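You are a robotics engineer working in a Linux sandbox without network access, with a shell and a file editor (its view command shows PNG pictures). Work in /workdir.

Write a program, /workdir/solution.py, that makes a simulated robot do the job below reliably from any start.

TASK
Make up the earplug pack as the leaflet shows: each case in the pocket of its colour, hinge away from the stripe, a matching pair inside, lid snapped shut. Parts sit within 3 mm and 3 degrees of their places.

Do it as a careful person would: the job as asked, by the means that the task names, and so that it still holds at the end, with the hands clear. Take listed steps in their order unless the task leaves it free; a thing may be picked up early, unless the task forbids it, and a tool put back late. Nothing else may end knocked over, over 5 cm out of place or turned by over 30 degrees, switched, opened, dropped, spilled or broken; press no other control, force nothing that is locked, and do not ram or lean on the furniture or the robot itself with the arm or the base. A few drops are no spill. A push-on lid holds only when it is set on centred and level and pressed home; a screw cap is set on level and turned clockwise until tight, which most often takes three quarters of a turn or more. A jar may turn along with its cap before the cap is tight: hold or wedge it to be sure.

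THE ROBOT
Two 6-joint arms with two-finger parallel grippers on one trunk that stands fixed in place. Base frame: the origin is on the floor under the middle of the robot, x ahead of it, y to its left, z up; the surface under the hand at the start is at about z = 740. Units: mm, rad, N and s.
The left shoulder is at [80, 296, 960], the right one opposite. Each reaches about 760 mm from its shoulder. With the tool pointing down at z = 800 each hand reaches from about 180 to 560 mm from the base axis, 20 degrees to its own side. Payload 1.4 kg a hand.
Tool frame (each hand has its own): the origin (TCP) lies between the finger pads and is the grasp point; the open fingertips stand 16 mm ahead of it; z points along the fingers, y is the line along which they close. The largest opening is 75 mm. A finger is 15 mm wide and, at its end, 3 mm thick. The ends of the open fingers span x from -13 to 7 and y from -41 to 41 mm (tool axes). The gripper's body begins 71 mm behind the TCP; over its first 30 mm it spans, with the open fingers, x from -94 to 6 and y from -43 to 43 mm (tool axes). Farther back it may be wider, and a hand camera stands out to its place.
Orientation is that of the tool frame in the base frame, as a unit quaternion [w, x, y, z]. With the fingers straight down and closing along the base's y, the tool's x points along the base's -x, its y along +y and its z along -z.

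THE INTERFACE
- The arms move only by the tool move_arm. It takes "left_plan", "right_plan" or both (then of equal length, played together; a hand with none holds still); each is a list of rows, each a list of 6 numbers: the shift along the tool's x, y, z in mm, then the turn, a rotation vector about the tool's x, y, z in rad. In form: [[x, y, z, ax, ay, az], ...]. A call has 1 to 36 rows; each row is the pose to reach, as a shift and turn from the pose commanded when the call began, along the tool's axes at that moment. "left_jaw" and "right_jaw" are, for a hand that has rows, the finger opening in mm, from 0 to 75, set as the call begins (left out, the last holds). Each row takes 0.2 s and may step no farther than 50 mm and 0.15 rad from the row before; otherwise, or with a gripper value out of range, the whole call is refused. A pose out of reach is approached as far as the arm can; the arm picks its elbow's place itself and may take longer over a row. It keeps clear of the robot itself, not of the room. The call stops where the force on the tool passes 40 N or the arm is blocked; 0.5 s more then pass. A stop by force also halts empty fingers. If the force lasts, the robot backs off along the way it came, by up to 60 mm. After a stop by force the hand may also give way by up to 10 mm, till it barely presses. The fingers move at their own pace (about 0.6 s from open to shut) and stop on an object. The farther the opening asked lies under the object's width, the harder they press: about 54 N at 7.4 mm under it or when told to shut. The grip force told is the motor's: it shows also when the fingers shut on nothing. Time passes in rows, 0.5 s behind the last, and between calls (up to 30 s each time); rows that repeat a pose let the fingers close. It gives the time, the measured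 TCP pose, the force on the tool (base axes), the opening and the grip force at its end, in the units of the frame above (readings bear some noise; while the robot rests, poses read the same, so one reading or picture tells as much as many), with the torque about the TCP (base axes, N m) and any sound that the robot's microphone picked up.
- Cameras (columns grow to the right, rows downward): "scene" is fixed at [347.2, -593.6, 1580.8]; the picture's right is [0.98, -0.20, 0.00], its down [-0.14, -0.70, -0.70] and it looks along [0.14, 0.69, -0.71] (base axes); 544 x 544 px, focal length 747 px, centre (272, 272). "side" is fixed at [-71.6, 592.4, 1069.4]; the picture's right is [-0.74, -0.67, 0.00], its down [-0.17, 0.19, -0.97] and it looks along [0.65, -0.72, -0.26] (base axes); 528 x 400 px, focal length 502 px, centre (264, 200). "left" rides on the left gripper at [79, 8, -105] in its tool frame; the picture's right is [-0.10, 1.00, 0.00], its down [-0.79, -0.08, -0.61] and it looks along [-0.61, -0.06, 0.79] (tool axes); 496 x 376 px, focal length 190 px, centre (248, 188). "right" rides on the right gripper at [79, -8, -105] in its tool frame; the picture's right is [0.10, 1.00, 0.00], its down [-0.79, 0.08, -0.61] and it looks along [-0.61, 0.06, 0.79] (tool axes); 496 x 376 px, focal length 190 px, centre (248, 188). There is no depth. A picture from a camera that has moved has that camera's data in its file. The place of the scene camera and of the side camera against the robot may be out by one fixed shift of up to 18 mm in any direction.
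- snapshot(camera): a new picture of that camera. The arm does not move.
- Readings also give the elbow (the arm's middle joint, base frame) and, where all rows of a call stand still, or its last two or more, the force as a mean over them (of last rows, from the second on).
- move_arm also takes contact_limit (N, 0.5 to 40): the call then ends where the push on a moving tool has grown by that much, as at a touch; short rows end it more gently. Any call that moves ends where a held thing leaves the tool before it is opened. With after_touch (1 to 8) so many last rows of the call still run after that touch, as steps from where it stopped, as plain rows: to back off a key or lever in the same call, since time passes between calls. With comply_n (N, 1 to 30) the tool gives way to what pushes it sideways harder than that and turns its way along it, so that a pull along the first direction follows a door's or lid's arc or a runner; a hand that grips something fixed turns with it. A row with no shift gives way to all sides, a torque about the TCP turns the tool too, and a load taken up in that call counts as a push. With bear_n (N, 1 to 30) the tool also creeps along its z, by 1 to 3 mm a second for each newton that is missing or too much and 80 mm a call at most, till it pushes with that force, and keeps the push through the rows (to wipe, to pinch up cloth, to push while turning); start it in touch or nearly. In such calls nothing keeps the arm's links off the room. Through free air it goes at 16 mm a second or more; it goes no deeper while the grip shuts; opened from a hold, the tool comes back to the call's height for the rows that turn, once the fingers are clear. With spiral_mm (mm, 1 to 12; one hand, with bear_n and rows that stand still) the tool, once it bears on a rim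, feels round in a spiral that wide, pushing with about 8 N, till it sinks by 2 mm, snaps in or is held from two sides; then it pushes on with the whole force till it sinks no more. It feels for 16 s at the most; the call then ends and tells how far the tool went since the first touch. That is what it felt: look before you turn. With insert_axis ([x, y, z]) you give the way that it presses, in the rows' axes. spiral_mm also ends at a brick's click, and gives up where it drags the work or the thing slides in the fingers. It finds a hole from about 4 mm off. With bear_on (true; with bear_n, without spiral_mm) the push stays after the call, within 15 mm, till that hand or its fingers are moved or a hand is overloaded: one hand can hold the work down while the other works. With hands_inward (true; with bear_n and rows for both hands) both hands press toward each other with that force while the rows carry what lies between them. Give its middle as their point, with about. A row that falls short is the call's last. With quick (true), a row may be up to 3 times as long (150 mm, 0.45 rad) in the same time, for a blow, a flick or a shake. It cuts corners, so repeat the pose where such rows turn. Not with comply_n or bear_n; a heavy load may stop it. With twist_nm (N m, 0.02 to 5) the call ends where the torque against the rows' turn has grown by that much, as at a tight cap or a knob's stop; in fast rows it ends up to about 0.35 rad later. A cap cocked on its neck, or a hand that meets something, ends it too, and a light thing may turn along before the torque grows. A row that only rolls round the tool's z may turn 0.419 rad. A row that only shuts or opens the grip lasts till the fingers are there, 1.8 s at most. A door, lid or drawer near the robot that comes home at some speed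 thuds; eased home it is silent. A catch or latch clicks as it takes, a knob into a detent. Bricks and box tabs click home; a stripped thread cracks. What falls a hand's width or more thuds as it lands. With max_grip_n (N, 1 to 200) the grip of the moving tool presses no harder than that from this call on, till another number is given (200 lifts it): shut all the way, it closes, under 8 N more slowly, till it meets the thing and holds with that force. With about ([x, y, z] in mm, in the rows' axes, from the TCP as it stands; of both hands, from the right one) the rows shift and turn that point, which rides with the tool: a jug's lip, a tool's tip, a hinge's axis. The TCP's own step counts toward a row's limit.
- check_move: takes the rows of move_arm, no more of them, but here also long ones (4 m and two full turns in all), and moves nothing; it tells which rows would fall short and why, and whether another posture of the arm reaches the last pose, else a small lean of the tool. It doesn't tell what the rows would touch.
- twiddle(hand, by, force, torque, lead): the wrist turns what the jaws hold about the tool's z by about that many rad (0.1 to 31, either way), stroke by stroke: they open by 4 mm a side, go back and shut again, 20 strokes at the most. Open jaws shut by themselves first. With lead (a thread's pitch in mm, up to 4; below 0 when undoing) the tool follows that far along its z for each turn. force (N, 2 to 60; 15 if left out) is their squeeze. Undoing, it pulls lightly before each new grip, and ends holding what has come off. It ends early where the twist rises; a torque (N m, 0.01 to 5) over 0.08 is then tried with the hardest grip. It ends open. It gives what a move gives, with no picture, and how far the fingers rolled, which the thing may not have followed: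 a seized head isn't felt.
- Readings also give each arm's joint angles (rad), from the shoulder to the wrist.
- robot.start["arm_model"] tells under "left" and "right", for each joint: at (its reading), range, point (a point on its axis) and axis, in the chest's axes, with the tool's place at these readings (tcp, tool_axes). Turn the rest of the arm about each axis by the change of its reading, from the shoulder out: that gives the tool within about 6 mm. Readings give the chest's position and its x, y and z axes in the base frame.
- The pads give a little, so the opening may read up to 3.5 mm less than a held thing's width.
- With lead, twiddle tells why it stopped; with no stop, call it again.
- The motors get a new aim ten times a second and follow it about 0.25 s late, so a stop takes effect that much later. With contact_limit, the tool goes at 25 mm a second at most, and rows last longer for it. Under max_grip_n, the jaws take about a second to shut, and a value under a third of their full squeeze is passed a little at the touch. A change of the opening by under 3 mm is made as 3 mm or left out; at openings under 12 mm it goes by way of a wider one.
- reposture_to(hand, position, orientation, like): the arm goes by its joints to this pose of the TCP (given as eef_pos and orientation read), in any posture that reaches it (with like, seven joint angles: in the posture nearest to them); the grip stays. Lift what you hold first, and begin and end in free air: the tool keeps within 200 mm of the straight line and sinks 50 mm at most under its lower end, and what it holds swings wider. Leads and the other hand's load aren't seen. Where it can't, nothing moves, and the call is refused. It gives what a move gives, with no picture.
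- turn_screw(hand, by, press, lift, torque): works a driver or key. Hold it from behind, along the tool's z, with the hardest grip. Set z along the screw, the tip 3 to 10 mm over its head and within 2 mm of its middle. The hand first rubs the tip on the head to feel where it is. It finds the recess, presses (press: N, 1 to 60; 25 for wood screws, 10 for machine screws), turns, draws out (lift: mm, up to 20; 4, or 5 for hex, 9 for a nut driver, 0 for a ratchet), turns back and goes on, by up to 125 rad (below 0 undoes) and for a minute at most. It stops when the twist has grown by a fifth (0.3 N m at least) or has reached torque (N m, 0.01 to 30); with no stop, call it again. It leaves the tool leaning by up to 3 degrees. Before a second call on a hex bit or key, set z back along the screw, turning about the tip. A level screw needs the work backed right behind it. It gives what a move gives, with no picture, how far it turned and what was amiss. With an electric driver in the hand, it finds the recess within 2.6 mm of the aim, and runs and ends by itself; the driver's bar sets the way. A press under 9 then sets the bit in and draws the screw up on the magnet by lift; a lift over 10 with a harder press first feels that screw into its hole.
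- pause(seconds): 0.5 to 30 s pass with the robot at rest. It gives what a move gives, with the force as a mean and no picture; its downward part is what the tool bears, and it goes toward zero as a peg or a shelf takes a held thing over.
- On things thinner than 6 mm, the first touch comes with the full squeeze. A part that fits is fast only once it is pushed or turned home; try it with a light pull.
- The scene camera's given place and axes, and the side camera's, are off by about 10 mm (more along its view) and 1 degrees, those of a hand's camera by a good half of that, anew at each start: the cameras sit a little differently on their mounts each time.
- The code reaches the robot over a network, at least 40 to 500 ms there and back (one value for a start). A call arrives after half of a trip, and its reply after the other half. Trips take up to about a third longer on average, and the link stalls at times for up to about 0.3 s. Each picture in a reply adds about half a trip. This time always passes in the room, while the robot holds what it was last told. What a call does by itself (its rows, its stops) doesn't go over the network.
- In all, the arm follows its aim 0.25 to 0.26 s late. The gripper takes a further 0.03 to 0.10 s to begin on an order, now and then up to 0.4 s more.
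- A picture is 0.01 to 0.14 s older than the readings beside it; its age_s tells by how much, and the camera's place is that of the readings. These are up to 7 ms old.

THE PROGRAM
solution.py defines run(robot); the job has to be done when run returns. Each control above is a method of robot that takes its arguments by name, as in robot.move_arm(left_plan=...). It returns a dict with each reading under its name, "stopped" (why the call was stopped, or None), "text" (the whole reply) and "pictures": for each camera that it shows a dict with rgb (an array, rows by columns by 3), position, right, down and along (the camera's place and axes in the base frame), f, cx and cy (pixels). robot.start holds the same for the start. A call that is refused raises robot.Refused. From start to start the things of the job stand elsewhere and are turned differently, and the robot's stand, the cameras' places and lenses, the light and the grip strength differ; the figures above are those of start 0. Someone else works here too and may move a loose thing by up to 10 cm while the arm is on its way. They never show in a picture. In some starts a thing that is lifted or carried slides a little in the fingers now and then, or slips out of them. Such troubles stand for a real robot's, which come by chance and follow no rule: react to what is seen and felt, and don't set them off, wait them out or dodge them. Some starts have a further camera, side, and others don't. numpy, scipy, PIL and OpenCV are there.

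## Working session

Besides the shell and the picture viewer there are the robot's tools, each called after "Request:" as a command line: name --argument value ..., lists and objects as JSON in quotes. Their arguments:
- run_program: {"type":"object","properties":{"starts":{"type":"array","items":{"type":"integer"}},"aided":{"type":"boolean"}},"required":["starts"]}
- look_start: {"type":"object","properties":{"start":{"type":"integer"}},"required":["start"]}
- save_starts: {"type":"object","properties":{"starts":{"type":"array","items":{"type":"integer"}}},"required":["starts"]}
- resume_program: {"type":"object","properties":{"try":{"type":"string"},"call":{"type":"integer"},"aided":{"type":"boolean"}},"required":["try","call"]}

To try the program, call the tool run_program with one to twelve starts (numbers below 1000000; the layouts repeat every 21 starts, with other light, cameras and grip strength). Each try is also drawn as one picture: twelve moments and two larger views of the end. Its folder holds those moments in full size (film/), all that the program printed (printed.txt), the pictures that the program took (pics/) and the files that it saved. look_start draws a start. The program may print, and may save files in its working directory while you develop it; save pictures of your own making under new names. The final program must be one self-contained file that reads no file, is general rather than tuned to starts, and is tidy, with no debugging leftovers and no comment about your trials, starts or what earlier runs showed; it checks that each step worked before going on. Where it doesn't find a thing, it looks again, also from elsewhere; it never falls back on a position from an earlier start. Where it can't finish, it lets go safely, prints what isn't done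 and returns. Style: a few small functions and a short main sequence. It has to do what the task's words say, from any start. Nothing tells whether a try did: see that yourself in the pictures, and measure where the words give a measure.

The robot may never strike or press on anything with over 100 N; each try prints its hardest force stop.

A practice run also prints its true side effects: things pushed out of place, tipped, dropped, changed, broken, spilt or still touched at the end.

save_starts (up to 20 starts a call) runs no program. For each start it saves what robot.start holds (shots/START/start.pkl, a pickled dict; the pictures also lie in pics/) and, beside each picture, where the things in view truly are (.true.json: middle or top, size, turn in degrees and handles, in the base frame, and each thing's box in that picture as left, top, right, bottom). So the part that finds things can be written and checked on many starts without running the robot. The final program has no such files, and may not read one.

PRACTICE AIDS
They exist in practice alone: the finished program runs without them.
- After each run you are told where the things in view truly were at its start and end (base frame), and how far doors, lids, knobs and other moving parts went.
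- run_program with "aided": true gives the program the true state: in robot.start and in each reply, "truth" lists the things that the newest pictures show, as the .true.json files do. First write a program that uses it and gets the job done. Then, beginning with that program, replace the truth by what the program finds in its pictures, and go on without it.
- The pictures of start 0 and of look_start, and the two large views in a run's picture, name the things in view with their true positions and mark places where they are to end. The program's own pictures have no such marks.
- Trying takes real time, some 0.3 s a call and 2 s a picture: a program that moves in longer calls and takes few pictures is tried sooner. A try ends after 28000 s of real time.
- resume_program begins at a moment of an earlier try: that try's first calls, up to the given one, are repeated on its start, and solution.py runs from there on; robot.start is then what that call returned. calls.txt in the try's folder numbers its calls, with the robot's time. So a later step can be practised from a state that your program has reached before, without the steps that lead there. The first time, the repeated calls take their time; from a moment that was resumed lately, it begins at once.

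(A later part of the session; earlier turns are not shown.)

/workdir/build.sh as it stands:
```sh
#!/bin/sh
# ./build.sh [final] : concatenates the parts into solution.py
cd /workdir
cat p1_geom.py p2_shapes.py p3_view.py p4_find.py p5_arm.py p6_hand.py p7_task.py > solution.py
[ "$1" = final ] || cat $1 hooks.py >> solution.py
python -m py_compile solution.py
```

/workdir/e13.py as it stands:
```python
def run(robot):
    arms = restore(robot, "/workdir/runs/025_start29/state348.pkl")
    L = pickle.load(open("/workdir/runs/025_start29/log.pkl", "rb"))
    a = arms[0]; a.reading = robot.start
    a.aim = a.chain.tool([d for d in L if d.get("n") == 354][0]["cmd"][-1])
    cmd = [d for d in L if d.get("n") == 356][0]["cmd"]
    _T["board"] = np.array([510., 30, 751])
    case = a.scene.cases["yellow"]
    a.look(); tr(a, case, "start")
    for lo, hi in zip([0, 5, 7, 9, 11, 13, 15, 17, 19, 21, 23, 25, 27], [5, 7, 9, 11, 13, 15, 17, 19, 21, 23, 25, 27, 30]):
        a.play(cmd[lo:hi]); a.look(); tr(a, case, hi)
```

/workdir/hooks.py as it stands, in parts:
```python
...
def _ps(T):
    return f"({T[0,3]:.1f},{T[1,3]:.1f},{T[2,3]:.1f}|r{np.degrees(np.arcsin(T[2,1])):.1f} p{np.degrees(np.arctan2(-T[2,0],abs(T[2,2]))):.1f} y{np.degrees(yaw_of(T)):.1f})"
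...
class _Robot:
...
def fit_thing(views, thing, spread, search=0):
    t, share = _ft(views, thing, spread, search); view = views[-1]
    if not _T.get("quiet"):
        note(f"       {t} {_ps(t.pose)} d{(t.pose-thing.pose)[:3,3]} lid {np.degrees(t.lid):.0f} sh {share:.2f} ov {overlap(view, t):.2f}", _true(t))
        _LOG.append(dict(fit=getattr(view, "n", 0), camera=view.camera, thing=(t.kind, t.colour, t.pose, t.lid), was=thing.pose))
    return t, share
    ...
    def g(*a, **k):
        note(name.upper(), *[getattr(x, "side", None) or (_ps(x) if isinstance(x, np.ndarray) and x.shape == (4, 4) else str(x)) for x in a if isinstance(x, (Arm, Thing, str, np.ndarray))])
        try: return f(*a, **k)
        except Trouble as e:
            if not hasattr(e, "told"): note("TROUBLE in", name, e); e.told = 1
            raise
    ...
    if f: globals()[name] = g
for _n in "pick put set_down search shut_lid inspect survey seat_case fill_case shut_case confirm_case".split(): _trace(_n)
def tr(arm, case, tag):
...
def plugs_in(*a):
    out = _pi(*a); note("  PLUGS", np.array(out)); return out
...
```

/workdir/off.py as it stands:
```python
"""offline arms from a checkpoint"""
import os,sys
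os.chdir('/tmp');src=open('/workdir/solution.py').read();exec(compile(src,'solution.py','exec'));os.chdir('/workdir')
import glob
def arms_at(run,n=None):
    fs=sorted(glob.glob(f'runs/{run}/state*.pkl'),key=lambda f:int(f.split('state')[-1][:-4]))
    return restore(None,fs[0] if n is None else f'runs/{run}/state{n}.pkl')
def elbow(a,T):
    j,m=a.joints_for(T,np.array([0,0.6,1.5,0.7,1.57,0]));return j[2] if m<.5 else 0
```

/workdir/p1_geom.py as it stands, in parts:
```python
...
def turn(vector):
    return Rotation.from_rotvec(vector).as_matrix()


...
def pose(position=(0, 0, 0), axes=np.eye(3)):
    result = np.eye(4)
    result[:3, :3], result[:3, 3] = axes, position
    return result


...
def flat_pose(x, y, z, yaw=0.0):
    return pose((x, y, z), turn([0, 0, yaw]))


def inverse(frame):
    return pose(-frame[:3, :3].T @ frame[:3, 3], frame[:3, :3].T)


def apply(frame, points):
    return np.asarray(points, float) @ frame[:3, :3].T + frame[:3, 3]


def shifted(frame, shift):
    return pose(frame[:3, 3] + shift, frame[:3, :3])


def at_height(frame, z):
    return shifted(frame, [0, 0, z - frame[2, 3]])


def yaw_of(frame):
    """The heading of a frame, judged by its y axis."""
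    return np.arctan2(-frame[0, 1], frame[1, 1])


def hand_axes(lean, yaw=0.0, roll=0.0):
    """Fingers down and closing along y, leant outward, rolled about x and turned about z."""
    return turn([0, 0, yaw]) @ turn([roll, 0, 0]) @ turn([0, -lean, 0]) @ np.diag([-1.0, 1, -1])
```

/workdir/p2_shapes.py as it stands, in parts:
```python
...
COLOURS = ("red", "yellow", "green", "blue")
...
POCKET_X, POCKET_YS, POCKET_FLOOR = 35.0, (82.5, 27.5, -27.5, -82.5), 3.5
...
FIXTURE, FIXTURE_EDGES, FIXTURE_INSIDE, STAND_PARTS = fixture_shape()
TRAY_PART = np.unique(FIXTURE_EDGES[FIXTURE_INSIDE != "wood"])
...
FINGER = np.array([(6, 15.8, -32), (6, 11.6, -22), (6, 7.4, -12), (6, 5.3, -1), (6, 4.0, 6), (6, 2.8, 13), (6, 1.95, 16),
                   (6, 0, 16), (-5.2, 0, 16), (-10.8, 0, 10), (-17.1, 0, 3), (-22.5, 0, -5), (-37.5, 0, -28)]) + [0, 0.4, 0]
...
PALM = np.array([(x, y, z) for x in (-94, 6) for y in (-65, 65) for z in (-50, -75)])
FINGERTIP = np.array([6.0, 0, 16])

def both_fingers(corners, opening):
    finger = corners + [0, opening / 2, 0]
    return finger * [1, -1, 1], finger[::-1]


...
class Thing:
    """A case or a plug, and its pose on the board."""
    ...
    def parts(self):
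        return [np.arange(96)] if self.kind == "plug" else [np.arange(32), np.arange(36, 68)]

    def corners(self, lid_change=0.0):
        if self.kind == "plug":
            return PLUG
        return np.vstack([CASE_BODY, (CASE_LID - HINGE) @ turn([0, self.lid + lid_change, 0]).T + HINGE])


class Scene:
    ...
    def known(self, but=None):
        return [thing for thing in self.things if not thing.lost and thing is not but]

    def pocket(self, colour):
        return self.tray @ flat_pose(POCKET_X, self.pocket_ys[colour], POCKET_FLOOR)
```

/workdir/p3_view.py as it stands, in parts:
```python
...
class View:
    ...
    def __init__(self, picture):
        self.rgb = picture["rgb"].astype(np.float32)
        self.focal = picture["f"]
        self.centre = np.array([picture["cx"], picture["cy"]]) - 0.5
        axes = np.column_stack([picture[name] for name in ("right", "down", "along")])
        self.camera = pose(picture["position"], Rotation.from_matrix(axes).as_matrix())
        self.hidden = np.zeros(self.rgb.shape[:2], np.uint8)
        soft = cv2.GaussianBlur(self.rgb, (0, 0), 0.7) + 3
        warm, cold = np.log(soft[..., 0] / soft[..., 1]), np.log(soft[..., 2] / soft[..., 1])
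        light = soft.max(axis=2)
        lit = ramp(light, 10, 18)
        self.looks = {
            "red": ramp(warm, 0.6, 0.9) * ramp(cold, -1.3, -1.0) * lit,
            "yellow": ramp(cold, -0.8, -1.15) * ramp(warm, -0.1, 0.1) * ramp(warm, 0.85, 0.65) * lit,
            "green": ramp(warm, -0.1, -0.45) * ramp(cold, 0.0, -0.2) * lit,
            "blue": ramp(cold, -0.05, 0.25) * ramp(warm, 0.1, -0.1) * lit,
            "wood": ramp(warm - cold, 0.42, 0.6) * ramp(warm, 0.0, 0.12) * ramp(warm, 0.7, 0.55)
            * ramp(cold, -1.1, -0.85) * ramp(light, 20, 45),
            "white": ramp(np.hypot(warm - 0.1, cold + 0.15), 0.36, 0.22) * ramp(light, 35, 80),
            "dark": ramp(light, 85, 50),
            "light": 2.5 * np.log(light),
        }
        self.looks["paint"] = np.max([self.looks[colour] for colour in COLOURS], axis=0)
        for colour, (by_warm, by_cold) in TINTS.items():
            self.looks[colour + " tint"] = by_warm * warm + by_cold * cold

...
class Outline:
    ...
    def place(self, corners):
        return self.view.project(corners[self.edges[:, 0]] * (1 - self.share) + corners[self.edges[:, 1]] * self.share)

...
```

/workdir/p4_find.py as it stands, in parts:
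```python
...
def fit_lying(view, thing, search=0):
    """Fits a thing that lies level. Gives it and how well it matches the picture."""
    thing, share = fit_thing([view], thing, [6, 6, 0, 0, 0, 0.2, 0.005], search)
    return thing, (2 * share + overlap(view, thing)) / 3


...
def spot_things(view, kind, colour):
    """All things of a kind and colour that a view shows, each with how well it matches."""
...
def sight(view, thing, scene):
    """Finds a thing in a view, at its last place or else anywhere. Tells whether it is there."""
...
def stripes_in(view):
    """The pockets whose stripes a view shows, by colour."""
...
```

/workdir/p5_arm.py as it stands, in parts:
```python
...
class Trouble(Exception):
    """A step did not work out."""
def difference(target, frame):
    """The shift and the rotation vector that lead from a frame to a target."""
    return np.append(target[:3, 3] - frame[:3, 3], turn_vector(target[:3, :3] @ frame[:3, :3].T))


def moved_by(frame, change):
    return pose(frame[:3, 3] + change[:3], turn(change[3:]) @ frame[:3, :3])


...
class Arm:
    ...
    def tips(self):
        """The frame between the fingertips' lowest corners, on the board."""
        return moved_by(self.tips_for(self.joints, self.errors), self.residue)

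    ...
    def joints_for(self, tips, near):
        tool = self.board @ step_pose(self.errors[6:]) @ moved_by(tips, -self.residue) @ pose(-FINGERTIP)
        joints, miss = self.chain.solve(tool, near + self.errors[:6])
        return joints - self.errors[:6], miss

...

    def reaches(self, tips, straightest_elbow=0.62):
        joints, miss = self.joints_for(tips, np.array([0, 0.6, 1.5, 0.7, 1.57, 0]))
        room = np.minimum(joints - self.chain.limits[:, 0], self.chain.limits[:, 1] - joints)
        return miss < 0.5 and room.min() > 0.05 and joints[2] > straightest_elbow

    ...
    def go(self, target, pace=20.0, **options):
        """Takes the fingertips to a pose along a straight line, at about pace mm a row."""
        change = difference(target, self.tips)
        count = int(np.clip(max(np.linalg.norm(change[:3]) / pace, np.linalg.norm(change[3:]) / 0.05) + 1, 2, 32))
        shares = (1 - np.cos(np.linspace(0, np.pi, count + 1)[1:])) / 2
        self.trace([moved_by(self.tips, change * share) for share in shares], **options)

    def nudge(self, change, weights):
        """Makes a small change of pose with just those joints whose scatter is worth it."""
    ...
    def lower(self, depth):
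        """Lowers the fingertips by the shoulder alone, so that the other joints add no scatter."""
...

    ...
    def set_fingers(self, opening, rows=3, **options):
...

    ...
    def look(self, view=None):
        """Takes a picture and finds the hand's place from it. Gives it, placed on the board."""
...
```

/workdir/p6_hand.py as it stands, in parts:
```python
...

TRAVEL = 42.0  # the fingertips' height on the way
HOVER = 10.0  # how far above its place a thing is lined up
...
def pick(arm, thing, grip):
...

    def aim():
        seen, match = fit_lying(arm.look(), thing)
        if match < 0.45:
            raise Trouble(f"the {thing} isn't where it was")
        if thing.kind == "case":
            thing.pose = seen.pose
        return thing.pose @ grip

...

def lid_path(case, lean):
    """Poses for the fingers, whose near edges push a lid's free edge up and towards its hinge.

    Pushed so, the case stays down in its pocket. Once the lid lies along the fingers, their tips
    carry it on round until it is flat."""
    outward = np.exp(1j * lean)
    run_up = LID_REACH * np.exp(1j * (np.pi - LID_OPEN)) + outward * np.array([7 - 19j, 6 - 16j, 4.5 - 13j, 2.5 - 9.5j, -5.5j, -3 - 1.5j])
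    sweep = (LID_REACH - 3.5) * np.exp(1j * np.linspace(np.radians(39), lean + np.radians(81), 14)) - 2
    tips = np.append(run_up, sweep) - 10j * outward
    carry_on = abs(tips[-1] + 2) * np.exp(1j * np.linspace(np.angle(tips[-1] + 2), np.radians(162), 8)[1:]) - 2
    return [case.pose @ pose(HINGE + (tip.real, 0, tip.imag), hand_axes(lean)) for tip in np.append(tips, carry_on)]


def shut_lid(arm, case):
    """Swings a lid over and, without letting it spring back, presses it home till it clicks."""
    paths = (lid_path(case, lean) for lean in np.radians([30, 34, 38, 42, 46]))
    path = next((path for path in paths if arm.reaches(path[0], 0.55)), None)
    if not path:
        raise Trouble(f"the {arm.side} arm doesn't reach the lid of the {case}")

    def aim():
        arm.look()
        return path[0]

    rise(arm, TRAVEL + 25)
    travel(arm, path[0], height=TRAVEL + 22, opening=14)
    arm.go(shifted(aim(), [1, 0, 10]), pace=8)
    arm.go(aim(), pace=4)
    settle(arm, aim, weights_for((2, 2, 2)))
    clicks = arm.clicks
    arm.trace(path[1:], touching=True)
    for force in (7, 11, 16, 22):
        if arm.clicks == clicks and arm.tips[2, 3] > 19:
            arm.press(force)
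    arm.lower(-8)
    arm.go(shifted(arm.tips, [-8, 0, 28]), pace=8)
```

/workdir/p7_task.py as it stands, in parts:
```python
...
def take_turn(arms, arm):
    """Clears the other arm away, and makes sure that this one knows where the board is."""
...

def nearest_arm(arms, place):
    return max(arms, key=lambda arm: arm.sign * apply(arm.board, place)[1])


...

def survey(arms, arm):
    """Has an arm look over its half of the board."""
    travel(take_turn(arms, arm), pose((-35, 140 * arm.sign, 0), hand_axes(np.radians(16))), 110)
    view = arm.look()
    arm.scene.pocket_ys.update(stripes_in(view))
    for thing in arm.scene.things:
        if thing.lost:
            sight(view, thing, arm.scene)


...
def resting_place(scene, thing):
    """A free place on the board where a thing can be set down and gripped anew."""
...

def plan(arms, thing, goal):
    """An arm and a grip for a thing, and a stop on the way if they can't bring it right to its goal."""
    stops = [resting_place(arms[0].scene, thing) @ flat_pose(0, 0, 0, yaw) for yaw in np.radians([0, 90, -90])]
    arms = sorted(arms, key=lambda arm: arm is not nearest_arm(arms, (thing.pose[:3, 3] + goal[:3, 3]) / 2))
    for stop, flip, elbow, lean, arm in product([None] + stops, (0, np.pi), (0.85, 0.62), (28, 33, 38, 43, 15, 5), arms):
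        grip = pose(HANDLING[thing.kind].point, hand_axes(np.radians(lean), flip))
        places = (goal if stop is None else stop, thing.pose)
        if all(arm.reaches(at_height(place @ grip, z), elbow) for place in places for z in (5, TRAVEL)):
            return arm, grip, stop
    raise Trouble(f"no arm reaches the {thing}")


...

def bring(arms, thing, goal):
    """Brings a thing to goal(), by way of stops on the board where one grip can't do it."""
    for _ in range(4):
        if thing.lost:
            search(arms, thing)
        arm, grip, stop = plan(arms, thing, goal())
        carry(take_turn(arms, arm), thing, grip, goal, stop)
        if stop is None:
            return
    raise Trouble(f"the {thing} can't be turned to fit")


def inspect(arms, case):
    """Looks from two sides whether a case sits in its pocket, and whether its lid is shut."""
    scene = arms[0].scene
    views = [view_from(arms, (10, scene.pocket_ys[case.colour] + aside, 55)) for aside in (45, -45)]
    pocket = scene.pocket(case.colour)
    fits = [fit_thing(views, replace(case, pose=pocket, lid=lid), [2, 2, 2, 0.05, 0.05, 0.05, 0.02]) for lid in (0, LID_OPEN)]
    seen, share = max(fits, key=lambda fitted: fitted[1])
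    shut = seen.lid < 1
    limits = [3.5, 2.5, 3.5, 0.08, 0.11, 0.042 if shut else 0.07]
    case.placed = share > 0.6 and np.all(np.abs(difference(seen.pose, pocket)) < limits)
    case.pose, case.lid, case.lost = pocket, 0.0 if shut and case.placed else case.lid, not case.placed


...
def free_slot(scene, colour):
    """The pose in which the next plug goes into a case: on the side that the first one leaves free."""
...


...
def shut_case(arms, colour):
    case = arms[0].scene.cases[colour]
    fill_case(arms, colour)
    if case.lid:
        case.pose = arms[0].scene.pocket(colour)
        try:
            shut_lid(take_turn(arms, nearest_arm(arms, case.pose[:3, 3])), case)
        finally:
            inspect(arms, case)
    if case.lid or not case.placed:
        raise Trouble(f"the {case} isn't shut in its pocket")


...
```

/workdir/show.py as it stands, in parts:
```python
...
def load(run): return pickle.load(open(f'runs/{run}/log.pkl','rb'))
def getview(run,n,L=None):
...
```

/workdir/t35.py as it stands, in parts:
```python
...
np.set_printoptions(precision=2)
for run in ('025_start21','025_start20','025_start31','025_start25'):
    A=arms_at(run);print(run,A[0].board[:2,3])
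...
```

```bash
cd /workdir && cp -r p[1-7]_*.py old/ 2>/dev/null; mkdir -p old/v3 && cp p[1-7]_*.py old/v3/ && sed -i 's|"green": ramp(warm, -0.1, -0.45) \* ramp(cold, 0.0, -0.2) \* lit,|"green": ramp(warm, -0.1, -0.45) * ramp(warm + cold, -0.62, -0.9) * ramp(cold, 0.0, -0.2) * lit,|' p3_view.py && ./build.sh && head -20 dev.py && cat > t38.py <<'E'
from show import *
import re
for run in ('025_start29','025_start21','025_start23','025_start30'):
    L=load(run);t=open(f'runs/{run}/log.txt').read().split('\n');o=[]
    for i,l in enumerate(t):
        if 'PLUGS' in l:
            n=int([x for x in t[:i] if re.match(r' *\d+ look',x)][-1].split()[0]);v,d=getview(run,n,L)
            y=min(POCKET_YS,key=lambda y:abs(y-d['tips'][1,3]));c=COLOURS[POCKET_YS.index(y)]
            case=Thing('case',c,d['tray']@flat_pose(35,y,3.5));s,m=fit_lying(v,case)
            o.append(f"{c[0]}{m:.2f}/{np.abs((s.pose-case.pose)[:2,3]).max():.1f}")
    print(run,*o)
E
python t38.py
cat > t39.py <<'E'
from show import *
import re
# survey views: stripes and green things with the new green
for f in sorted(glob.glob('runs/025*/log.txt')):
    run=f.split('/')[1];L=load(run);t=open(f).read().split('\n');o=[]
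    k=[i for i,l in enumerate(t) if l.startswith('SURVEY') or l.startswith('SEAT')][:3]
    for a,b in zip(k,k[1:]):
        n=int([x for x in t[a:b] if re.match(r' *\d+ look',x)][-1].split()[0]);v,d=getview(run,n,L)
        o.append(''.join(c[0] for c in stripes_in(v))+' '+' '.join(f"{k[0]}({s.pose[0,3]:.0f},{s.pose[1,3]:.0f}){m:.2f}" for k in('case','plug') for s,m in spot_things(v,k,'green')))
    print(run,' | '.join(o))
E
python t39.py
```

```text
import pickle,json,glob,time,os,sys
for _f in ('p1_geom','p2_shapes','p3_view','p4_find'): exec(compile(open(f'/workdir/{_f}.py').read(),_f+'.py','exec'))
from mont import up,gam,grid,scatter
np.set_printoptions(precision=2,suppress=True,linewidth=200)
def qm(q): return Rotation.from_quat([q[1],q[2],q[3],q[0]]).as_matrix()
def handpics(run):
    L=pickle.load(open(f'runs/{run}/log.pkl','rb'))
    return [dict(tag=d['tag'],side=c,pic=p,read=pose(*d['read']),jaw=d['jaw'],q=d['q'],run=run) for d in L[1:] for c,p in d.get('pictures',{}).items() if c in('left','right') and 'read' in d]
def startpics(i):
    s=pickle.load(open(f'shots/{i}/start.pkl','rb'))
    return [dict(tag='s',side=c,pic=s['pictures'][c],read=pose(s[c+'_eef_pos'],qm(s[c+'_orientation'])),jaw=s[c+'_gripper_width'],run=i) for c in('left','right')]
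def boardy(i):
    ys=[t['centre'][1] for f in glob.glob(f'shots/{i%21}/pics/*.true.json') for t in json.load(open(f))['things'] if t['name']=='tinted case']
    return (min(ys)+max(ys))/2
def draw(view,outs,s=2,g=0.7,meas=3):
    im=gam(up(view.rgb[:,:,::-1].astype(np.uint8),s),g).copy()
    for o in outs:
        if len(o.pixels)==0: continue
        gap,tr=find_edges(view,o.pixels,o.normals,o.inside,meas)
        for p,n,d,t in zip(o.pixels,o.normals,gap,tr):
025_start29 r0.71/1.3 r0.67/1.6 y0.69/0.7 y0.04/0.7 g0.68/0.2 g0.73/0.1 b0.79/0.5 b0.77/0.6
025_start21 r0.77/1.3 r0.66/1.3 y0.77/0.7 y0.75/0.8 g0.69/0.8 g0.70/1.5 b0.81/0.2 b0.79/0.6
025_start23 r0.74/0.9 r0.75/0.8 y0.82/0.9 y0.74/1.1 g0.75/0.8 g0.79/0.8 g0.72/1.0 b0.85/0.7 b0.80/0.5
025_start30 r0.76/0.6 r0.73/0.7 y0.77/0.3 y0.72/0.3 g0.74/1.3 g0.70/0.9 b0.76/1.1 b0.79/1.1
025_start20 rygb c(25,236)0.91 p(-72,108)0.86 | rygb p(-72,-60)0.88
025_start21 rygb c(25,235)0.91 p(-72,108)0.88 | rygb p(-72,-60)0.87
025_start22 rygb c(25,235)0.93 p(-72,108)0.81 | rygb p(-72,-60)0.87
025_start23 rygb c(25,235)0.92 p(-72,108)0.87 | rygb p(-72,-60)0.87
025_start24 rygb c(25,236)0.92 p(-72,108)0.87 | rygb p(-72,-60)0.87
025_start25 rygb c(25,236)0.92 p(-72,108)0.80 | rygb p(-72,-60)0.87
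025_start26 rygb c(25,235)0.93 p(-72,108)0.88 | rygb p(-72,-60)0.86
025_start27 rygb c(25,235)0.92 p(-72,108)0.80 | rygb p(-72,-60)0.90
025_start28 rygb c(25,236)0.93 p(-72,108)0.83 | rygb p(-72,-60)0.87
025_start29 rygb c(25,236)0.91 p(-72,108)0.83 | rygb p(-72,-60)0.89
025_start30 rygb c(25,235)0.92 p(-72,108)0.81 | rygb p(-72,-60)0.88
025_start31 rygb c(25,236)0.93 p(-72,108)0.85 | rygb p(-72,-60)0.87
```

```bash
cd /workdir && cat > t40.py <<'E'
from off import *
np.set_printoptions(precision=2)
for run in ('025_start21','025_start20','025_start31','025_start25'):
    A=arms_at(run);print(run,A[0].board[:2,3])
    for y in POCKET_YS:
        P=flat_pose(35,y,3.5);a=nearest_arm(A,P[:3,3])
        print('  ',y,a.side[0],f"plug{np.array([elbow(a,pose((27,y,16),hand_axes(np.radians(l)))) for l in (16,21,26,31,36)])} lid{np.array([elbow(a,lid_path(Thing('case','red',P),np.radians(l))[0]) for l in (30,34,38,42,46)])} up{np.array([elbow(a,at_height(lid_path(Thing('case','red',P),np.radians(l))[0],64)) for l in (30,34,38,42,46)])}")
E
python t40.py
```

```text
025_start21 [525.  65.]
   82.5 l plug[1.28 1.44 1.58 1.71 1.83] lid[1.18 1.3  1.41 1.51 1.6 ] up[1.1  1.24 1.36 1.47 1.57]
   27.5 l plug[1.12 1.3  1.45 1.58 1.7 ] lid[1.01 1.15 1.27 1.38 1.48] up[0.92 1.08 1.22 1.34 1.44]
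   -27.5 l plug[0.87 1.08 1.25 1.4  1.53] lid[0.71 0.91 1.06 1.19 1.3 ] up[0.56 0.82 0.99 1.14 1.26]
   -82.5 r plug[0.   0.   0.72 0.96 1.15] lid[0.   0.   0.   0.58 0.8 ] up[0.   0.   0.   0.38 0.73]
025_start20 [520.  25.]
   82.5 l plug[1.08 1.26 1.42 1.55 1.68] lid[0.96 1.11 1.24 1.35 1.45] up[0.87 1.04 1.18 1.3  1.41]
   27.5 l plug[0.82 1.05 1.23 1.38 1.51] lid[0.65 0.87 1.02 1.15 1.27] up[0.47 0.77 0.96 1.1  1.23]
   -27.5 l plug[0.   0.69 0.94 1.13 1.28] lid[0.   0.   0.65 0.85 1.  ] up[0.   0.   0.52 0.78 0.95]
   -82.5 r plug[0.68 0.96 1.15 1.32 1.45] lid[0.38 0.74 0.93 1.07 1.2 ] up[0.   0.61 0.85 1.02 1.16]
025_start31 [530. -35.]
   82.5 l plug[0.89 1.1  1.27 1.41 1.54] lid[0.73 0.93 1.08 1.2  1.31] up[0.59 0.84 1.01 1.15 1.27]
   27.5 l plug[0.   0.77 1.   1.18 1.32] lid[0.   0.45 0.75 0.92 1.06] up[0.   0.   0.63 0.85 1.01]
   -27.5 r plug[0.76 1.01 1.19 1.34 1.48] lid[0.56 0.81 0.98 1.12 1.23] up[0.   0.7  0.91 1.07 1.19]
   -82.5 r plug[1.06 1.24 1.4  1.53 1.66] lid[0.93 1.09 1.22 1.33 1.43] up[0.83 1.01 1.16 1.28 1.39]
025_start25 [515. -80.]
   82.5 l plug[0.   0.78 1.01 1.18 1.33] lid[0.   0.45 0.75 0.93 1.06] up[0.   0.   0.64 0.86 1.02]
   27.5 r plug[0.69 0.96 1.15 1.31 1.44] lid[0.43 0.75 0.93 1.07 1.19] up[0.   0.63 0.86 1.02 1.15]
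   -27.5 r plug[1.02 1.21 1.36 1.5  1.63] lid[0.89 1.05 1.18 1.3  1.4 ] up[0.78 0.97 1.12 1.25 1.36]
   -82.5 r plug[1.2  1.37 1.52 1.65 1.77] lid[1.09 1.23 1.34 1.45 1.54] up[1.01 1.16 1.29 1.41 1.51]
```

```bash
cd /workdir && grep -A12 "SHUT_LID r.* blue\|SHUT_LID l.* blue" runs/025_start21/log.txt | cut -c1-150 | head -30; grep -A22 "SHUT_LID l.* red" runs/025_start21/log.txt | cut -c1-190| head -24
```

```text
SHUT_LID right blue case
 371 r 26r (110.4,-83.7,64.3|r0.1 p46.0 y-0.3) dq[  647   987 -1008  -538   412   551] miss[ 3 -1  3 -3  0 -3] w15.6 F[-1 -1  0] 
 372 look (110.4,-84.1,64.1|r0.0 p45.9 y-0.3) jump[-0.  -0.5 -0.2] sh 0.95 chi 1.4 tray[-0.6  0.2] c0.5
 373 r 9r (109.7,-83.3,27.3|r-0.3 p45.7 y0.0) dq[  2  46  49 -97  -1  -3] miss[ 0 -4  4 -7 -1  1] w15.6 F[7 5 0] 
 374 look (109.3,-83.8,26.6|r-0.3 p45.5 y0.0) jump[-0.4 -0.5 -0.7] sh 0.95 chi 1.6 tray[-0.6  0.4] c0.4
 375 r 6r (109.9,-82.5,19.1|r0.1 p45.9 y-0.1) dq[  2   6  22 -37   1   1] miss[ 1 -3  6 -5  1 -3] w15.6 F[2 1 0] 
 376 look (110.1,-81.8,20.8|r0.1 p46.1 y-0.0) jump[0.3 0.7 1.7] sh 0.72 chi 1.3 tray[-0.6  0.5] c0.6
 377 r 30r (29.4,-82.3,22.7|r0.1 p46.6 y-0.1) dq[  87 -322  637 -284   57   71] miss[ 1  1 -2 12 -4  2] w15.6 F[-1 -2  0] 
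 378 r 10r (30.2,-83.1,22.4|r0.2 p46.7 y-0.2) dq[0 0 0 0 0 0] miss[ 2  0 -3  6  0  0] w15.6 F[2 1 0] {'heard': 'click'}
 379 r 7r (32.1,-81.7,28.5|r0.6 p47.3 y-0.2) dq[  0 -14   0   0   0   0] miss[ 0 -4  1  1  0  0] w15.6 F[-2  0  0] 
 380 r 8r (24.5,-80.9,56.5|r0.6 p47.5 y-0.0) dq[ 10 -78  23  58   6   8] miss[-1 -1 -1  6 -2  4] w15.6 F[-2 -2  0] 
INSPECT blue case
 381 r 9r (11.3,-36.6,55.4|r0.3 p35.2 y-0.2) dq[  41  232 -552  544  -83  114] miss[ 0 -3  6  1 -1 -5] w15.6 F[4 2 1] 
SHUT_LID left red case
 318 l 6r (49.4,-80.2,65.6|r0.3 p27.6 y0.2) dq[  0  -4 -47  50   0   0] miss[  0   7 -19   6   0   0] w14.3 F[0 0 0] 
 319 l 13r (102.4,82.5,57.1|r0.1 p29.5 y-0.1) dq[-323 -188  388 -301 -130 -305] miss[ -2  -3 -20  13   1   0] w14.3 F[-5  2 -2] 
 320 look (102.6,82.6,57.0|r0.1 p29.5 y-0.0) jump[ 0.2  0.  -0.1] sh 0.95 chi 1.4 tray[0.8 0.3] c1.6
 321 l 9r (106.7,83.0,24.8|r0.1 p30.1 y-0.2) dq[  -2   56   38 -104    0   -2] miss[ 0  5 -2 -2  0  4] w14.3 F[-3  0  0] 
 322 look (106.3,81.9,25.0|r0.1 p30.1 y-0.3) jump[-0.4 -1.1  0.1] sh 0.96 chi 1.3 tray[0.4 0.3] c1.2
 323 l 8r (105.7,81.9,16.9|r-0.1 p30.4 y-0.1) dq[ -1  18  16 -33   0   4] miss[ -1  13 -10   3   0   0] w14.3 F[-9  2  0] 
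 324 look (106.4,81.7,17.9|r-0.1 p30.5 y-0.2) jump[ 0.7 -0.2  1. ] sh 0.93 chi 1.3 tray[0.4 0.5] c1.6
 325 l 6r (107.5,81.8,16.6|r-0.1 p30.7 y-0.1) dq[ 0 10  0 -4  4  0] miss[0 5 3 0 2 0] w14.3 F[-5  1  0] 
 326 look (106.8,81.9,15.8|r-0.1 p30.5 y-0.1) jump[-0.7  0.1 -0.8] sh 0.96 chi 0.5 tray[0.4 0.5] c1.2
 327 l 6r (106.3,82.9,15.2|r0.1 p30.5 y0.1) dq[0 5 0 0 3 0] miss[ 0  5 -2  0 -2 -2] w14.3 F[-6  2  0] 
 328 look (106.7,83.0,15.4|r0.2 p30.6 y0.1) jump[0.4 0.1 0.2] sh 0.96 chi 0.8 tray[0.4 0.6] c1.1
 329 l 6r (105.8,82.1,12.3|r0.3 p30.3 y-0.0) dq[ 0  5  0  0 -3  0] miss[-2 -2  2  0 -3  0] w14.3 F[ 3 -1  0] 
 330 look (105.7,83.0,12.6|r0.3 p30.3 y0.0) jump[-0.   0.9  0.3] sh 0.95 chi 1.2 tray[0.3 0.6] c1.1
 331 l 30r (31.6,83.8,22.0|r-0.1 p30.3 y0.3) dq[  45 -283  493 -201   15   42] miss[ 4 -4  8  1 -1 -1] w14.3 F[ 2 -2  1] {'heard': 'click'}
 332 l 7r (35.0,83.0,30.1|r-0.4 p31.3 y0.4) dq[  0 -17   0   0   0   0] miss[ 0 -1  2 -1 -2 -2] w14.3 F[-1  1  0] 
 333 l 8r (28.5,82.2,58.1|r-0.4 p31.4 y0.3) dq[  5 -79   9  70   3   5] miss[-1 -4  5  1  0  1] w14.3 F[ 1 -1  0] 
INSPECT red case
 334 l 11r (9.9,127.9,54.9|r0.0 p11.9 y-0.1) dq[-120  182 -371  510 -120  -91] miss[ 1 -1  1 -1  0  2] w14.3 F[-3  1  0] 
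 335 look (9.6,126.5,53.9|r0.1 p11.9 y-0.1) jump[-0.3 -1.4 -1. ] sh 0.97 chi 1.9 tray[0.3 0.5] c0.6
 336 l 9r (8.5,36.6,53.6|r0.1 p11.8 y-0.2) dq[ 177  115 -218  110   32  176] miss[-3 -2 -3  0 -1  0] w14.3 F[-2  1 -1] 
 337 look (8.2,36.7,53.8|r0.1 p11.8 y-0.2) jump[-0.3  0.1  0.2] sh 0.98 chi 1.0 tray[-0.2  0.2] c0.7
       red case (35.1,83.1,4.6|r-0.3 p-2.5 y0.2) d[0.5 0.3 1.1] lid 0 sh 0.69 ov 0.78 TRUE [35.  83.   3.8] t0 y0
```

```bash
cd /workdir && python - <<'E'
s=open('p6_hand.py').read()
a=s.index('TRAVEL = 42.0');b=s.index('def lid_path')
s=s[:a]+'''TRAVEL, OVER_LIDS = 45.0, 64.0  # the fingertips' height on the way, and where they cross an open lid
HOVER = 10.0  # how far above its place a thing is lined up
LID_REACH = 37.7  # from a hinge to the fingers that touch the free edge of its lid


@dataclass
class Grip:
    """A way to hold a thing."""
    width: float  # the opening that the fingers read on it
    ready: float  # the opening on the way down to it
    release: float  # the opening that lets it go
    squeeze: float
    leeway: tuple  # how far from their place the fingertips may be
    pose: np.ndarray = None  # of the fingertips, on the thing


@dataclass
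class Landing:
    """How a kind of thing is lowered into its place."""
    fit: tuple  # how far from over its place it may be when it is lowered
    lowest: float  # the least height of the fingertips there
    sink: float  # how far it is steered beyond its place
    leeway: tuple  # how far from its place it may be let go


GRIPS = {"case": Grip(34.3, 47, 44, 15, (2.5, 1.2, 0.9)), "wall": Grip(1.0, 15, 12, 10, (2.0, 1.5, 0.9)),
         "plug": Grip(10.7, 21, 14, 10, (1.8, 1.2, 0.8))}
LANDINGS = {"case": Landing((1.0, 0.7, 3), 0, 2, (5, 4, 1.5)), "plug": Landing((1.4, 0.8, 3), 16.0, 0, (2.2, 1.3, 1.3))}


def grips(thing, by_wall=False):
    """The ways to hold a thing, the best first: across it, and on demand by one wall of a case."""
    spots = [(thing.kind, (0, 0, 5.9) if thing.kind == "case" else (-5.5, 0, -0.8), 0)]
    if by_wall and thing.kind == "case":
        spots += [("wall", (-16.7, 0, 6.5), np.pi / 2), ("wall", (0, 16.7, 6.5), 0), ("wall", (0, -16.7, 6.5), 0)]
    for (name, middle, heading), flip, lean in product(spots, (0, np.pi), np.radians([28, 33, 38, 43, 15, 5])):
        yield replace(GRIPS[name], pose=flat_pose(*middle, heading + flip) @ pose((-3, 0, 0), hand_axes(lean)))


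def clearance(scene, thing, grip):
    """How far the open fingers and the camera keep from other things on their way down to a grip."""
    hand = apply(thing.pose @ grip.pose @ pose(-FINGERTIP), np.vstack(both_fingers(FINGER, grip.ready) + (HAND_CAMERA,)))
    bodies = [FIXTURE[part] for part in (TRAY_PART, *STAND_PARTS)]
    bodies += [apply(other.pose, other.corners())[part] for other in scene.known(but=thing) for part in other.parts()]
    return min([99] + [-cv2.pointPolygonTest(cv2.convexHull(body[:, :2].astype(np.float32)), (x, y), True)
                       for body in bodies for x, y, z in hand if z < body[:, 2].max()])


def weights_for(leeway, heading=0.0, swing=np.zeros(6)):
    """Weighs a change of pose by its leeway, as it will stand after a swing has undone its height."""
    shear = np.eye(6) - np.outer(swing * [1, 1, 0, 1, 1, 1], np.eye(6)[2])
    return np.kron(np.eye(2), turn([0, 0, -heading])) @ shear / np.array([*leeway, *np.radians([2.5, 3, 1.5])])[:, None]


def rise(arm, height=TRAVEL):
    if arm.tips[2, 3] < height - 8:
        arm.go(at_height(arm.tips, height), pace=10)


def travel(arm, target, height=TRAVEL, **options):
    """Rises, then goes over to a pose above the target."""
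    rise(arm)
    arm.go(at_height(target, height), **options)


def settle(arm, aim, weights):
    """Corrects the hand until it is where aim(), which looks anew each time, wants it."""
    for tries in range(10):
        change = difference(aim(), arm.tips)
        if np.abs(weights @ change).max() < 1 + 0.1 * tries:
            return
        arm.nudge(change, weights)
    raise Trouble(f"the {arm.side} hand doesn't get to its place")


def holds(arm, grip):
    return abs(arm.opening - grip.width) < 2.5


def pick(arm, thing, grip):
    """Grips a thing. Gives the grip as it has turned out."""
    def aim():
        seen, match = fit_lying(arm.look(), thing)
        if match < 0.45:
            raise Trouble(f"the {thing} isn't where it was")
        if thing.kind == "case":
            thing.pose = seen.pose
        return thing.pose @ grip.pose

    travel(arm, thing.pose @ grip.pose, opening=grip.ready)
    before = thing.pose
    if not sight(arm.look(), thing, arm.scene):
        raise Trouble(f"the {thing} isn't where it was")
    change = difference(thing.pose, before)
    if np.linalg.norm(change[:3]) > 6 or abs(change[5]) > 0.3:
        raise Trouble(f"the {thing} has moved")
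    arm.go(shifted(thing.pose @ grip.pose, [0, 0, 1]), pace=8)
    settle(arm, aim, weights_for(grip.leeway, yaw_of(arm.tips)))
    square = flat_pose(*grip.pose[:3, 3], yaw_of(grip.pose))
    offset = inverse(thing.pose @ square) @ arm.tips
    arm.set_fingers(0, rows=6, max_grip_n=grip.squeeze)
    if not holds(arm, grip):
        arm.set_fingers(grip.ready)
        raise Trouble(f"the fingers missed the {thing}")
    return replace(grip, pose=square @ pose(offset[:3, 3] * [1, 0, 1], hand_axes(np.arctan2(offset[0, 2], -offset[2, 2]))))


def look_at_held(arm, thing, grip):
    """Looks how a thing lies in the fingers, in case that it has slid. Gives their pose on it."""
    thing.pose = arm.tips @ inverse(grip.pose)
    view = arm.look()
    if not holds(arm, grip):
        raise Trouble(f"the {thing} has slipped out")
    thing.pose = arm.tips @ inverse(grip.pose)
    if thing.kind == "case" or thing.pose[0, 3] < -30:
        thing.pose = fit_thing([view], thing, [0.15, 0.3, 1.0, 0.003, 0.02, 0.02, 0.005])[0].pose
    return inverse(thing.pose) @ arm.tips


def let_go(arm, thing, grip, place):
    arm.set_fingers(grip.release)
    thing.pose = place
    arm.lower(-8)
    rise(arm)


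def set_down(arm, thing, grip, place):
    """Sets a held thing down on the bare board."""
    target = place @ grip.pose
    travel(arm, target)
    with suppress(Trouble):
        look_at_held(arm, thing, grip)
    arm.go(shifted(target, [0, 0, 5]), pace=8)
    arm.lower(arm.tips[2, 3] - target[2, 3])
    let_go(arm, thing, grip, place)


def put(arm, thing, grip, goal):
    """Fits a held thing into its place, goal()."""
    landing = LANDINGS[thing.kind]

    def aim(height, hold):
        target = goal() @ hold
        target = at_height(target, max(target[2, 3], landing.lowest))
        return shifted(moved_by(target, swing * (height - 2)), [0, 0, 2]) if height else target

    def land(gap):
        for stroke in range(3):
            arm.lower(gap + landing.sink)
            miss = -difference(aim(0, look_at_held(arm, thing, grip)), arm.tips)[:3]
            gap = max(miss[2], 0) if landing.sink else miss[2]
            if gap < leeway[2] or landing.sink and stroke:
                return np.all(np.abs([*miss[:2], gap]) < leeway)
        return False

    swing = arm.swing(arm.joints_for(goal() @ grip.pose, arm.joints)[0])
    if thing.kind == "plug":
        travel(arm, shifted(aim(0, grip.pose), [-45 - aim(0, grip.pose)[0, 3], 0, 0]))
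        grip = replace(grip, pose=look_at_held(arm, thing, grip))
    travel(arm, aim(HOVER, grip.pose))
    for tries in range(6):
        leeway = np.array(landing.leeway) * (1 + 0.1 * tries * (not landing.sink))
        arm.go(aim(HOVER, look_at_held(arm, thing, grip)), pace=8)
        settle(arm, lambda: aim(HOVER, look_at_held(arm, thing, grip)), weights_for(landing.fit, swing=swing))
        if land(arm.tips[2, 3] - aim(0, inverse(thing.pose) @ arm.tips)[2, 3]):
            return let_go(arm, thing, grip, goal())
    raise Trouble(f"the {thing} doesn't go down into its place")


'''+s[b:]
a=s.index('def shut_lid');b=s.index('    def aim():\n        arm.look()')
s=s[:a]+'''def shut_lid(arm, path):
    """Swings a lid over and, without letting it spring back, presses it home till it clicks."""
'''+s[b:]
s=s.replace('''    rise(arm, TRAVEL + 25)
    travel(arm, path[0], height=TRAVEL + 22, opening=14)''','''    rise(arm, OVER_LIDS + 3)
    travel(arm, path[0], OVER_LIDS, opening=14)''')
open('p6_hand.py','w').write(s)

s=open('p2_shapes.py').read()
s=s.replace('''FINGERTIP = ''','''HAND_CAMERA = np.array([(94, y, z) for y in (-20, 0, 20) for z in (-92, -118)])
FINGERTIP = ''')
open('p2_shapes.py','w').write(s)

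s=open('p7_task.py').read()
a=s.index('def nearest_arm');b=s.index('def survey')
s=s[:a]+'''def nearest_first(arms, place):
    return sorted(arms, key=lambda arm: -arm.sign * apply(arm.board, place)[1])


def view_from(arms, place):
    """Looks with the fingertips at a place: by the arm that is out if it can, as steeply as it can."""
    for arm, lean in product(sorted(nearest_first(arms, place), key=lambda arm: arm.parked), (12, 20, 28, 35)):
        target = pose(place, hand_axes(np.radians(lean)))
        if arm.reaches(target, 0.62):
            travel(take_turn(arms, arm), target, place[2], opening=14)
            return arm.look()
    raise Trouble("no arm can look from there")


'''+s[b:]
a=s.index('def plan');b=s.index('def bring')
s=s[:a]+'''def carriers(arms, choices, start, end, elbow):
    """The arms and grips that reach from one pose of a thing to another, the best first."""
    for grip, arm in product(choices, nearest_first(arms, (start[:3, 3] + end[:3, 3]) / 2)):
        if all(arm.reaches(at_height(place @ grip.pose, z), elbow) for place in (end, start) for z in (5, TRAVEL)):
            yield arm, grip


def plan(arms, thing, goal):
    """An arm and a grip for a thing, and a stop on the way if they can't bring it right to its goal."""
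    scene = arms[0].scene
    stops = [resting_place(scene, thing) @ flat_pose(0, 0, 0, yaw) for yaw in np.radians([0, 90, -90])]
    for (room, elbow), stop in product(((3, 0.85), (3, 0.62), (0, 0.45), (-99, 0.45)), [None] + stops):
        if stop is None or any(carriers(arms, grips(thing), stop, goal, elbow)):
            choices = [grip for grip in grips(thing, by_wall=stop is not None) if clearance(scene, thing, grip) > room]
            for arm, grip in carriers(arms, choices, thing.pose, goal if stop is None else stop, elbow):
                return arm, grip, stop
    raise Trouble(f"no arm reaches the {thing}")


def plan_lid(arms, case):
    """An arm and a path for shutting a lid, with the hand as steep as the arm's reach allows."""
    for elbow, lean, arm in product((0.8, 0.6, 0.4), (30, 34, 38, 42, 46), nearest_first(arms, case.pose[:3, 3])):
        path = lid_path(case, np.radians(lean))
        if arm.reaches(at_height(path[0], OVER_LIDS), elbow):
            return take_turn(arms, arm), path
    raise Trouble(f"no arm reaches the lid of the {case}")


def carry(arm, thing, grip, goal, stop):
    """Picks a thing and puts it at its goal or at a stop. If that fails, it is set down on the board."""
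    grip = pick(arm, thing, grip)
    try:
        if stop is None:
            put(arm, thing, grip, goal)
        else:
            set_down(arm, thing, grip, stop)
    except Trouble:
        thing.pose, thing.lost = arm.tips @ inverse(grip.pose), True
        if holds(arm, grip):
            set_down(arm, thing, grip, resting_place(arm.scene, thing))
        raise


'''+s[b:]
s=s.replace("shut_lid(take_turn(arms, nearest_arm(arms, case.pose[:3, 3])), case)","shut_lid(*plan_lid(arms, case))")
s=s.replace('''    scene = arms[0].scene
    ys = plugs_in(view_from(arms, (50, scene.pocket_ys[colour], 55)), scene.pocket(colour))
''','''    scene = arms[0].scene
    view, case = view_from(arms, (50, scene.pocket_ys[colour], 55)), scene.cases[colour]
    if fit_lying(view, replace(case, pose=scene.pocket(colour)))[1] < 0.45:
        case.placed, case.lost = False, True
        raise Trouble(f"the {case} has left its pocket")
    ys = plugs_in(view, scene.pocket(colour))
''')
open('p7_task.py','w').write(s)
s=open('p5_arm.py').read()
s=s.replace("def reaches(self, tips, straightest_elbow=0.62):","def reaches(self, tips, straightest_elbow):")
open('p5_arm.py','w').write(s)
E
sed -i 's/^for _n in "pick put set_down search shut_lid /for _n in "pick put set_down search plan_lid /' hooks.py
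./build.sh && cat > t41.py <<'E'
from off import *
import time
A=arms_at('025_start28');sc=A[0].scene
for t in sc.things: print(t,t.pose[:3,3].round(),t.lost,t.placed,end='; ')
print()
def show(t,goal):
    t0=time.time()
    try: a,g,s=plan(A,t,goal);o=f"{a.side[0]} w{g.width} {_ps(g.pose)} clr{clearance(sc,t,g):.0f} stop {None if s is None else _ps(s)}"
    except Trouble as e: o=str(e)
    print(t,_ps(t.pose),o,f'{time.time()-t0:.1f}s')
c=sc.cases['red'];c.lost=False
for p in [(25,165,0),(82,141,75),(90,260,90),(90,200,135),(90,200,180),(90,-200,-90),(90,-150,120),(25,135,0),(-30,165,0),(-30,0,90)]:
    c.pose=flat_pose(p[0],p[1],0,np.radians(p[2]));show(c,sc.pocket('red'))
c.pose=sc.pocket('red')
for k in COLOURS:
    for t in sc.plugs[k]: show(t,free_slot(sc,k))
E
python t41.py
```

```text
red case [ 82. 140.  -0.] False False; yellow case [  25. -235.   -0.] False False; green case [ 25. 236.  -0.] False False; blue case [  25. -165.   -0.] False False; red plug [-72. 156.  15.] False False; red plug [ -72. -108.   14.] False False; yellow plug [-72.  60.  14.] False False; yellow plug [ -73. -204.   14.] False False; green plug [-72. 108.  15.] False False; green plug [-72. -60.  15.] False False; blue plug [-72. 204.  15.] False False; blue plug [ -72. -156.   15.] False False; Traceback (most recent call last):
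  File "/workdir/t41.py", line 13, in <module>
    c.pose=flat_pose(p[0],p[1],0,np.radians(p[2]));show(c,sc.pocket('red'))
                                                   ~~~~^^^^^^^^^^^^^^^^^^^^
  File "/workdir/t41.py", line 8, in show
    try: a,g,s=plan(A,t,goal);o=f"{a.side[0]} w{g.width} {_ps(g.pose)} clr{clearance(sc,t,g):.0f} stop {None if s is None else _ps(s)}"
                                                          ^^^
NameError: name '_ps' is not defined
```

```bash
cd /workdir && head -c 300 off.py; tail -c 300 solution.py; grep -c _ps solution.py; grep -n "_ps" solution.py | head -3
```

```text
"""offline arms from a checkpoint"""
import os,sys
os.chdir('/tmp');src=open('/workdir/solution.py').read();exec(compile(src,'solution.py','exec'));os.chdir('/workdir')
import glob
def arms_at(run,n=None):
    fs=sorted(glob.glob(f'runs/{run}/state*.pkl'),key=lambda f:int(f.split('state')[-1][:-4])) tr(arms[0], arms[0].scene.cases[subject], getattr(step, "nm", "")); checkpoint(arms)
    return out
_run = run
def run(robot):
    try: _run(_Robot(robot))
    except Exception: note(traceback.format_exc()); print(traceback.format_exc()[-300:])
    finally: pickle.dump(_LOG, open("log.pkl", "wb"))
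6
1275:def _ps(T):
1286:        note(f" {_T['calls']:3d} {self.side[0]} {len(commands)}r {_ps(self.tips)} dq{((commands[-1]-q0)*1e3).round().astype(int)} miss{((commands[-1]-self.joints)*1e3).round().astype(int)} w{self.opening:.1f} F{np.array(r[self.side+'_force']).round().astype(int)}", extra or "")
1309:    note(f" {_T['calls']:3d} look {_ps(self.tips)} jump{(self.tips-before)[:3,3]} {_T['cam']} c{_T['creep']:.1f}")
```

```bash
cd /workdir && sed -i 's/^import time/import time\nfrom off import _ps/' t41.py && python t41.py | tail -n +2
```

```text
red case (25.0,165.0,0.0|r0.0 p-0.0 y-0.0) l w34.3 (-3.0,0.0,5.9|r0.0 p28.0 y-0.0) clr25 stop None 0.1s
red case (82.0,141.0,0.0|r0.0 p-0.0 y75.0) l w1.0 (-16.7,3.0,6.5|r0.0 p28.0 y-90.0) clr9 stop (-55.0,0.0,0.0|r0.0 p-0.0 y-0.0) 1.2s
red case (90.0,260.0,0.0|r0.0 p-0.0 y90.0) l w1.0 (-16.7,3.0,6.5|r0.0 p28.0 y-90.0) clr4 stop (-55.0,0.0,0.0|r0.0 p-0.0 y-0.0) 0.5s
red case (90.0,200.0,0.0|r0.0 p-0.0 y135.0) l w1.0 (-16.7,3.0,6.5|r0.0 p38.0 y-90.0) clr32 stop (-55.0,0.0,0.0|r0.0 p-0.0 y-0.0) 1.0s
red case (90.0,200.0,0.0|r0.0 p-0.0 y180.0) l w34.3 (3.0,-0.0,5.9|r0.0 p28.0 y180.0) clr4 stop (-55.0,0.0,0.0|r0.0 p-0.0 y90.0) 6.3s
red case (90.0,-200.0,0.0|r0.0 p0.0 y-90.0) r w1.0 (-16.7,-3.0,6.5|r0.0 p28.0 y90.0) clr4 stop (-55.0,0.0,0.0|r0.0 p-0.0 y-0.0) 0.4s
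red case (90.0,-150.0,0.0|r0.0 p-0.0 y120.0) r w1.0 (-16.7,3.0,6.5|r0.0 p28.0 y-90.0) clr8 stop (-55.0,0.0,0.0|r0.0 p-0.0 y90.0) 3.6s
red case (25.0,135.0,0.0|r0.0 p-0.0 y-0.0) l w1.0 (-16.7,3.0,6.5|r0.0 p28.0 y-90.0) clr24 stop (-55.0,0.0,0.0|r0.0 p-0.0 y-0.0) 0.3s
red case (-30.0,165.0,0.0|r0.0 p-0.0 y-0.0) l w34.3 (-3.0,0.0,5.9|r0.0 p28.0 y-0.0) clr25 stop None 0.1s
red case (-30.0,0.0,0.0|r0.0 p-0.0 y90.0) l w1.0 (-16.7,3.0,6.5|r0.0 p28.0 y-90.0) clr30 stop (-55.0,0.0,0.0|r0.0 p-0.0 y-0.0) 0.6s
red plug (-72.4,156.1,14.5|r0.0 p0.0 y1.4) l w10.7 (-8.5,0.0,-0.8|r0.0 p28.0 y-0.0) clr29 stop None 0.1s
red plug (-72.1,-108.2,14.5|r0.0 p-0.0 y-0.3) l w10.7 (-8.5,0.0,-0.8|r0.0 p28.0 y-0.0) clr29 stop None 0.1s
yellow plug (-72.0,59.8,14.5|r0.0 p-0.0 y6.6) l w10.7 (-8.5,0.0,-0.8|r0.0 p33.0 y-0.0) clr30 stop None 0.1s
yellow plug (-72.5,-204.0,14.5|r-0.0 p0.0 y0.9) r w10.7 (-8.5,0.0,-0.8|r0.0 p28.0 y-0.0) clr28 stop (-55.0,0.0,5.7|r0.0 p-0.0 y-0.0) 0.4s
green plug (-72.2,108.0,14.5|r-0.0 p-0.0 y1.3) l w10.7 (-8.5,0.0,-0.8|r0.0 p43.0 y-0.0) clr29 stop None 0.1s
green plug (-72.1,-60.0,14.5|r-0.0 p0.0 y-3.0) r w10.7 (-8.5,0.0,-0.8|r0.0 p43.0 y-0.0) clr29 stop None 0.1s
blue plug (-72.3,204.4,14.5|r-0.0 p-0.0 y-6.5) l w10.7 (-8.5,0.0,-0.8|r0.0 p28.0 y-0.0) clr30 stop (-55.0,0.0,5.7|r0.0 p-0.0 y-0.0) 0.3s
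blue plug (-72.3,-156.1,14.5|r-0.0 p-0.0 y0.8) r w10.7 (-8.5,0.0,-0.8|r0.0 p33.0 y-0.0) clr28 stop None 0.1s
```

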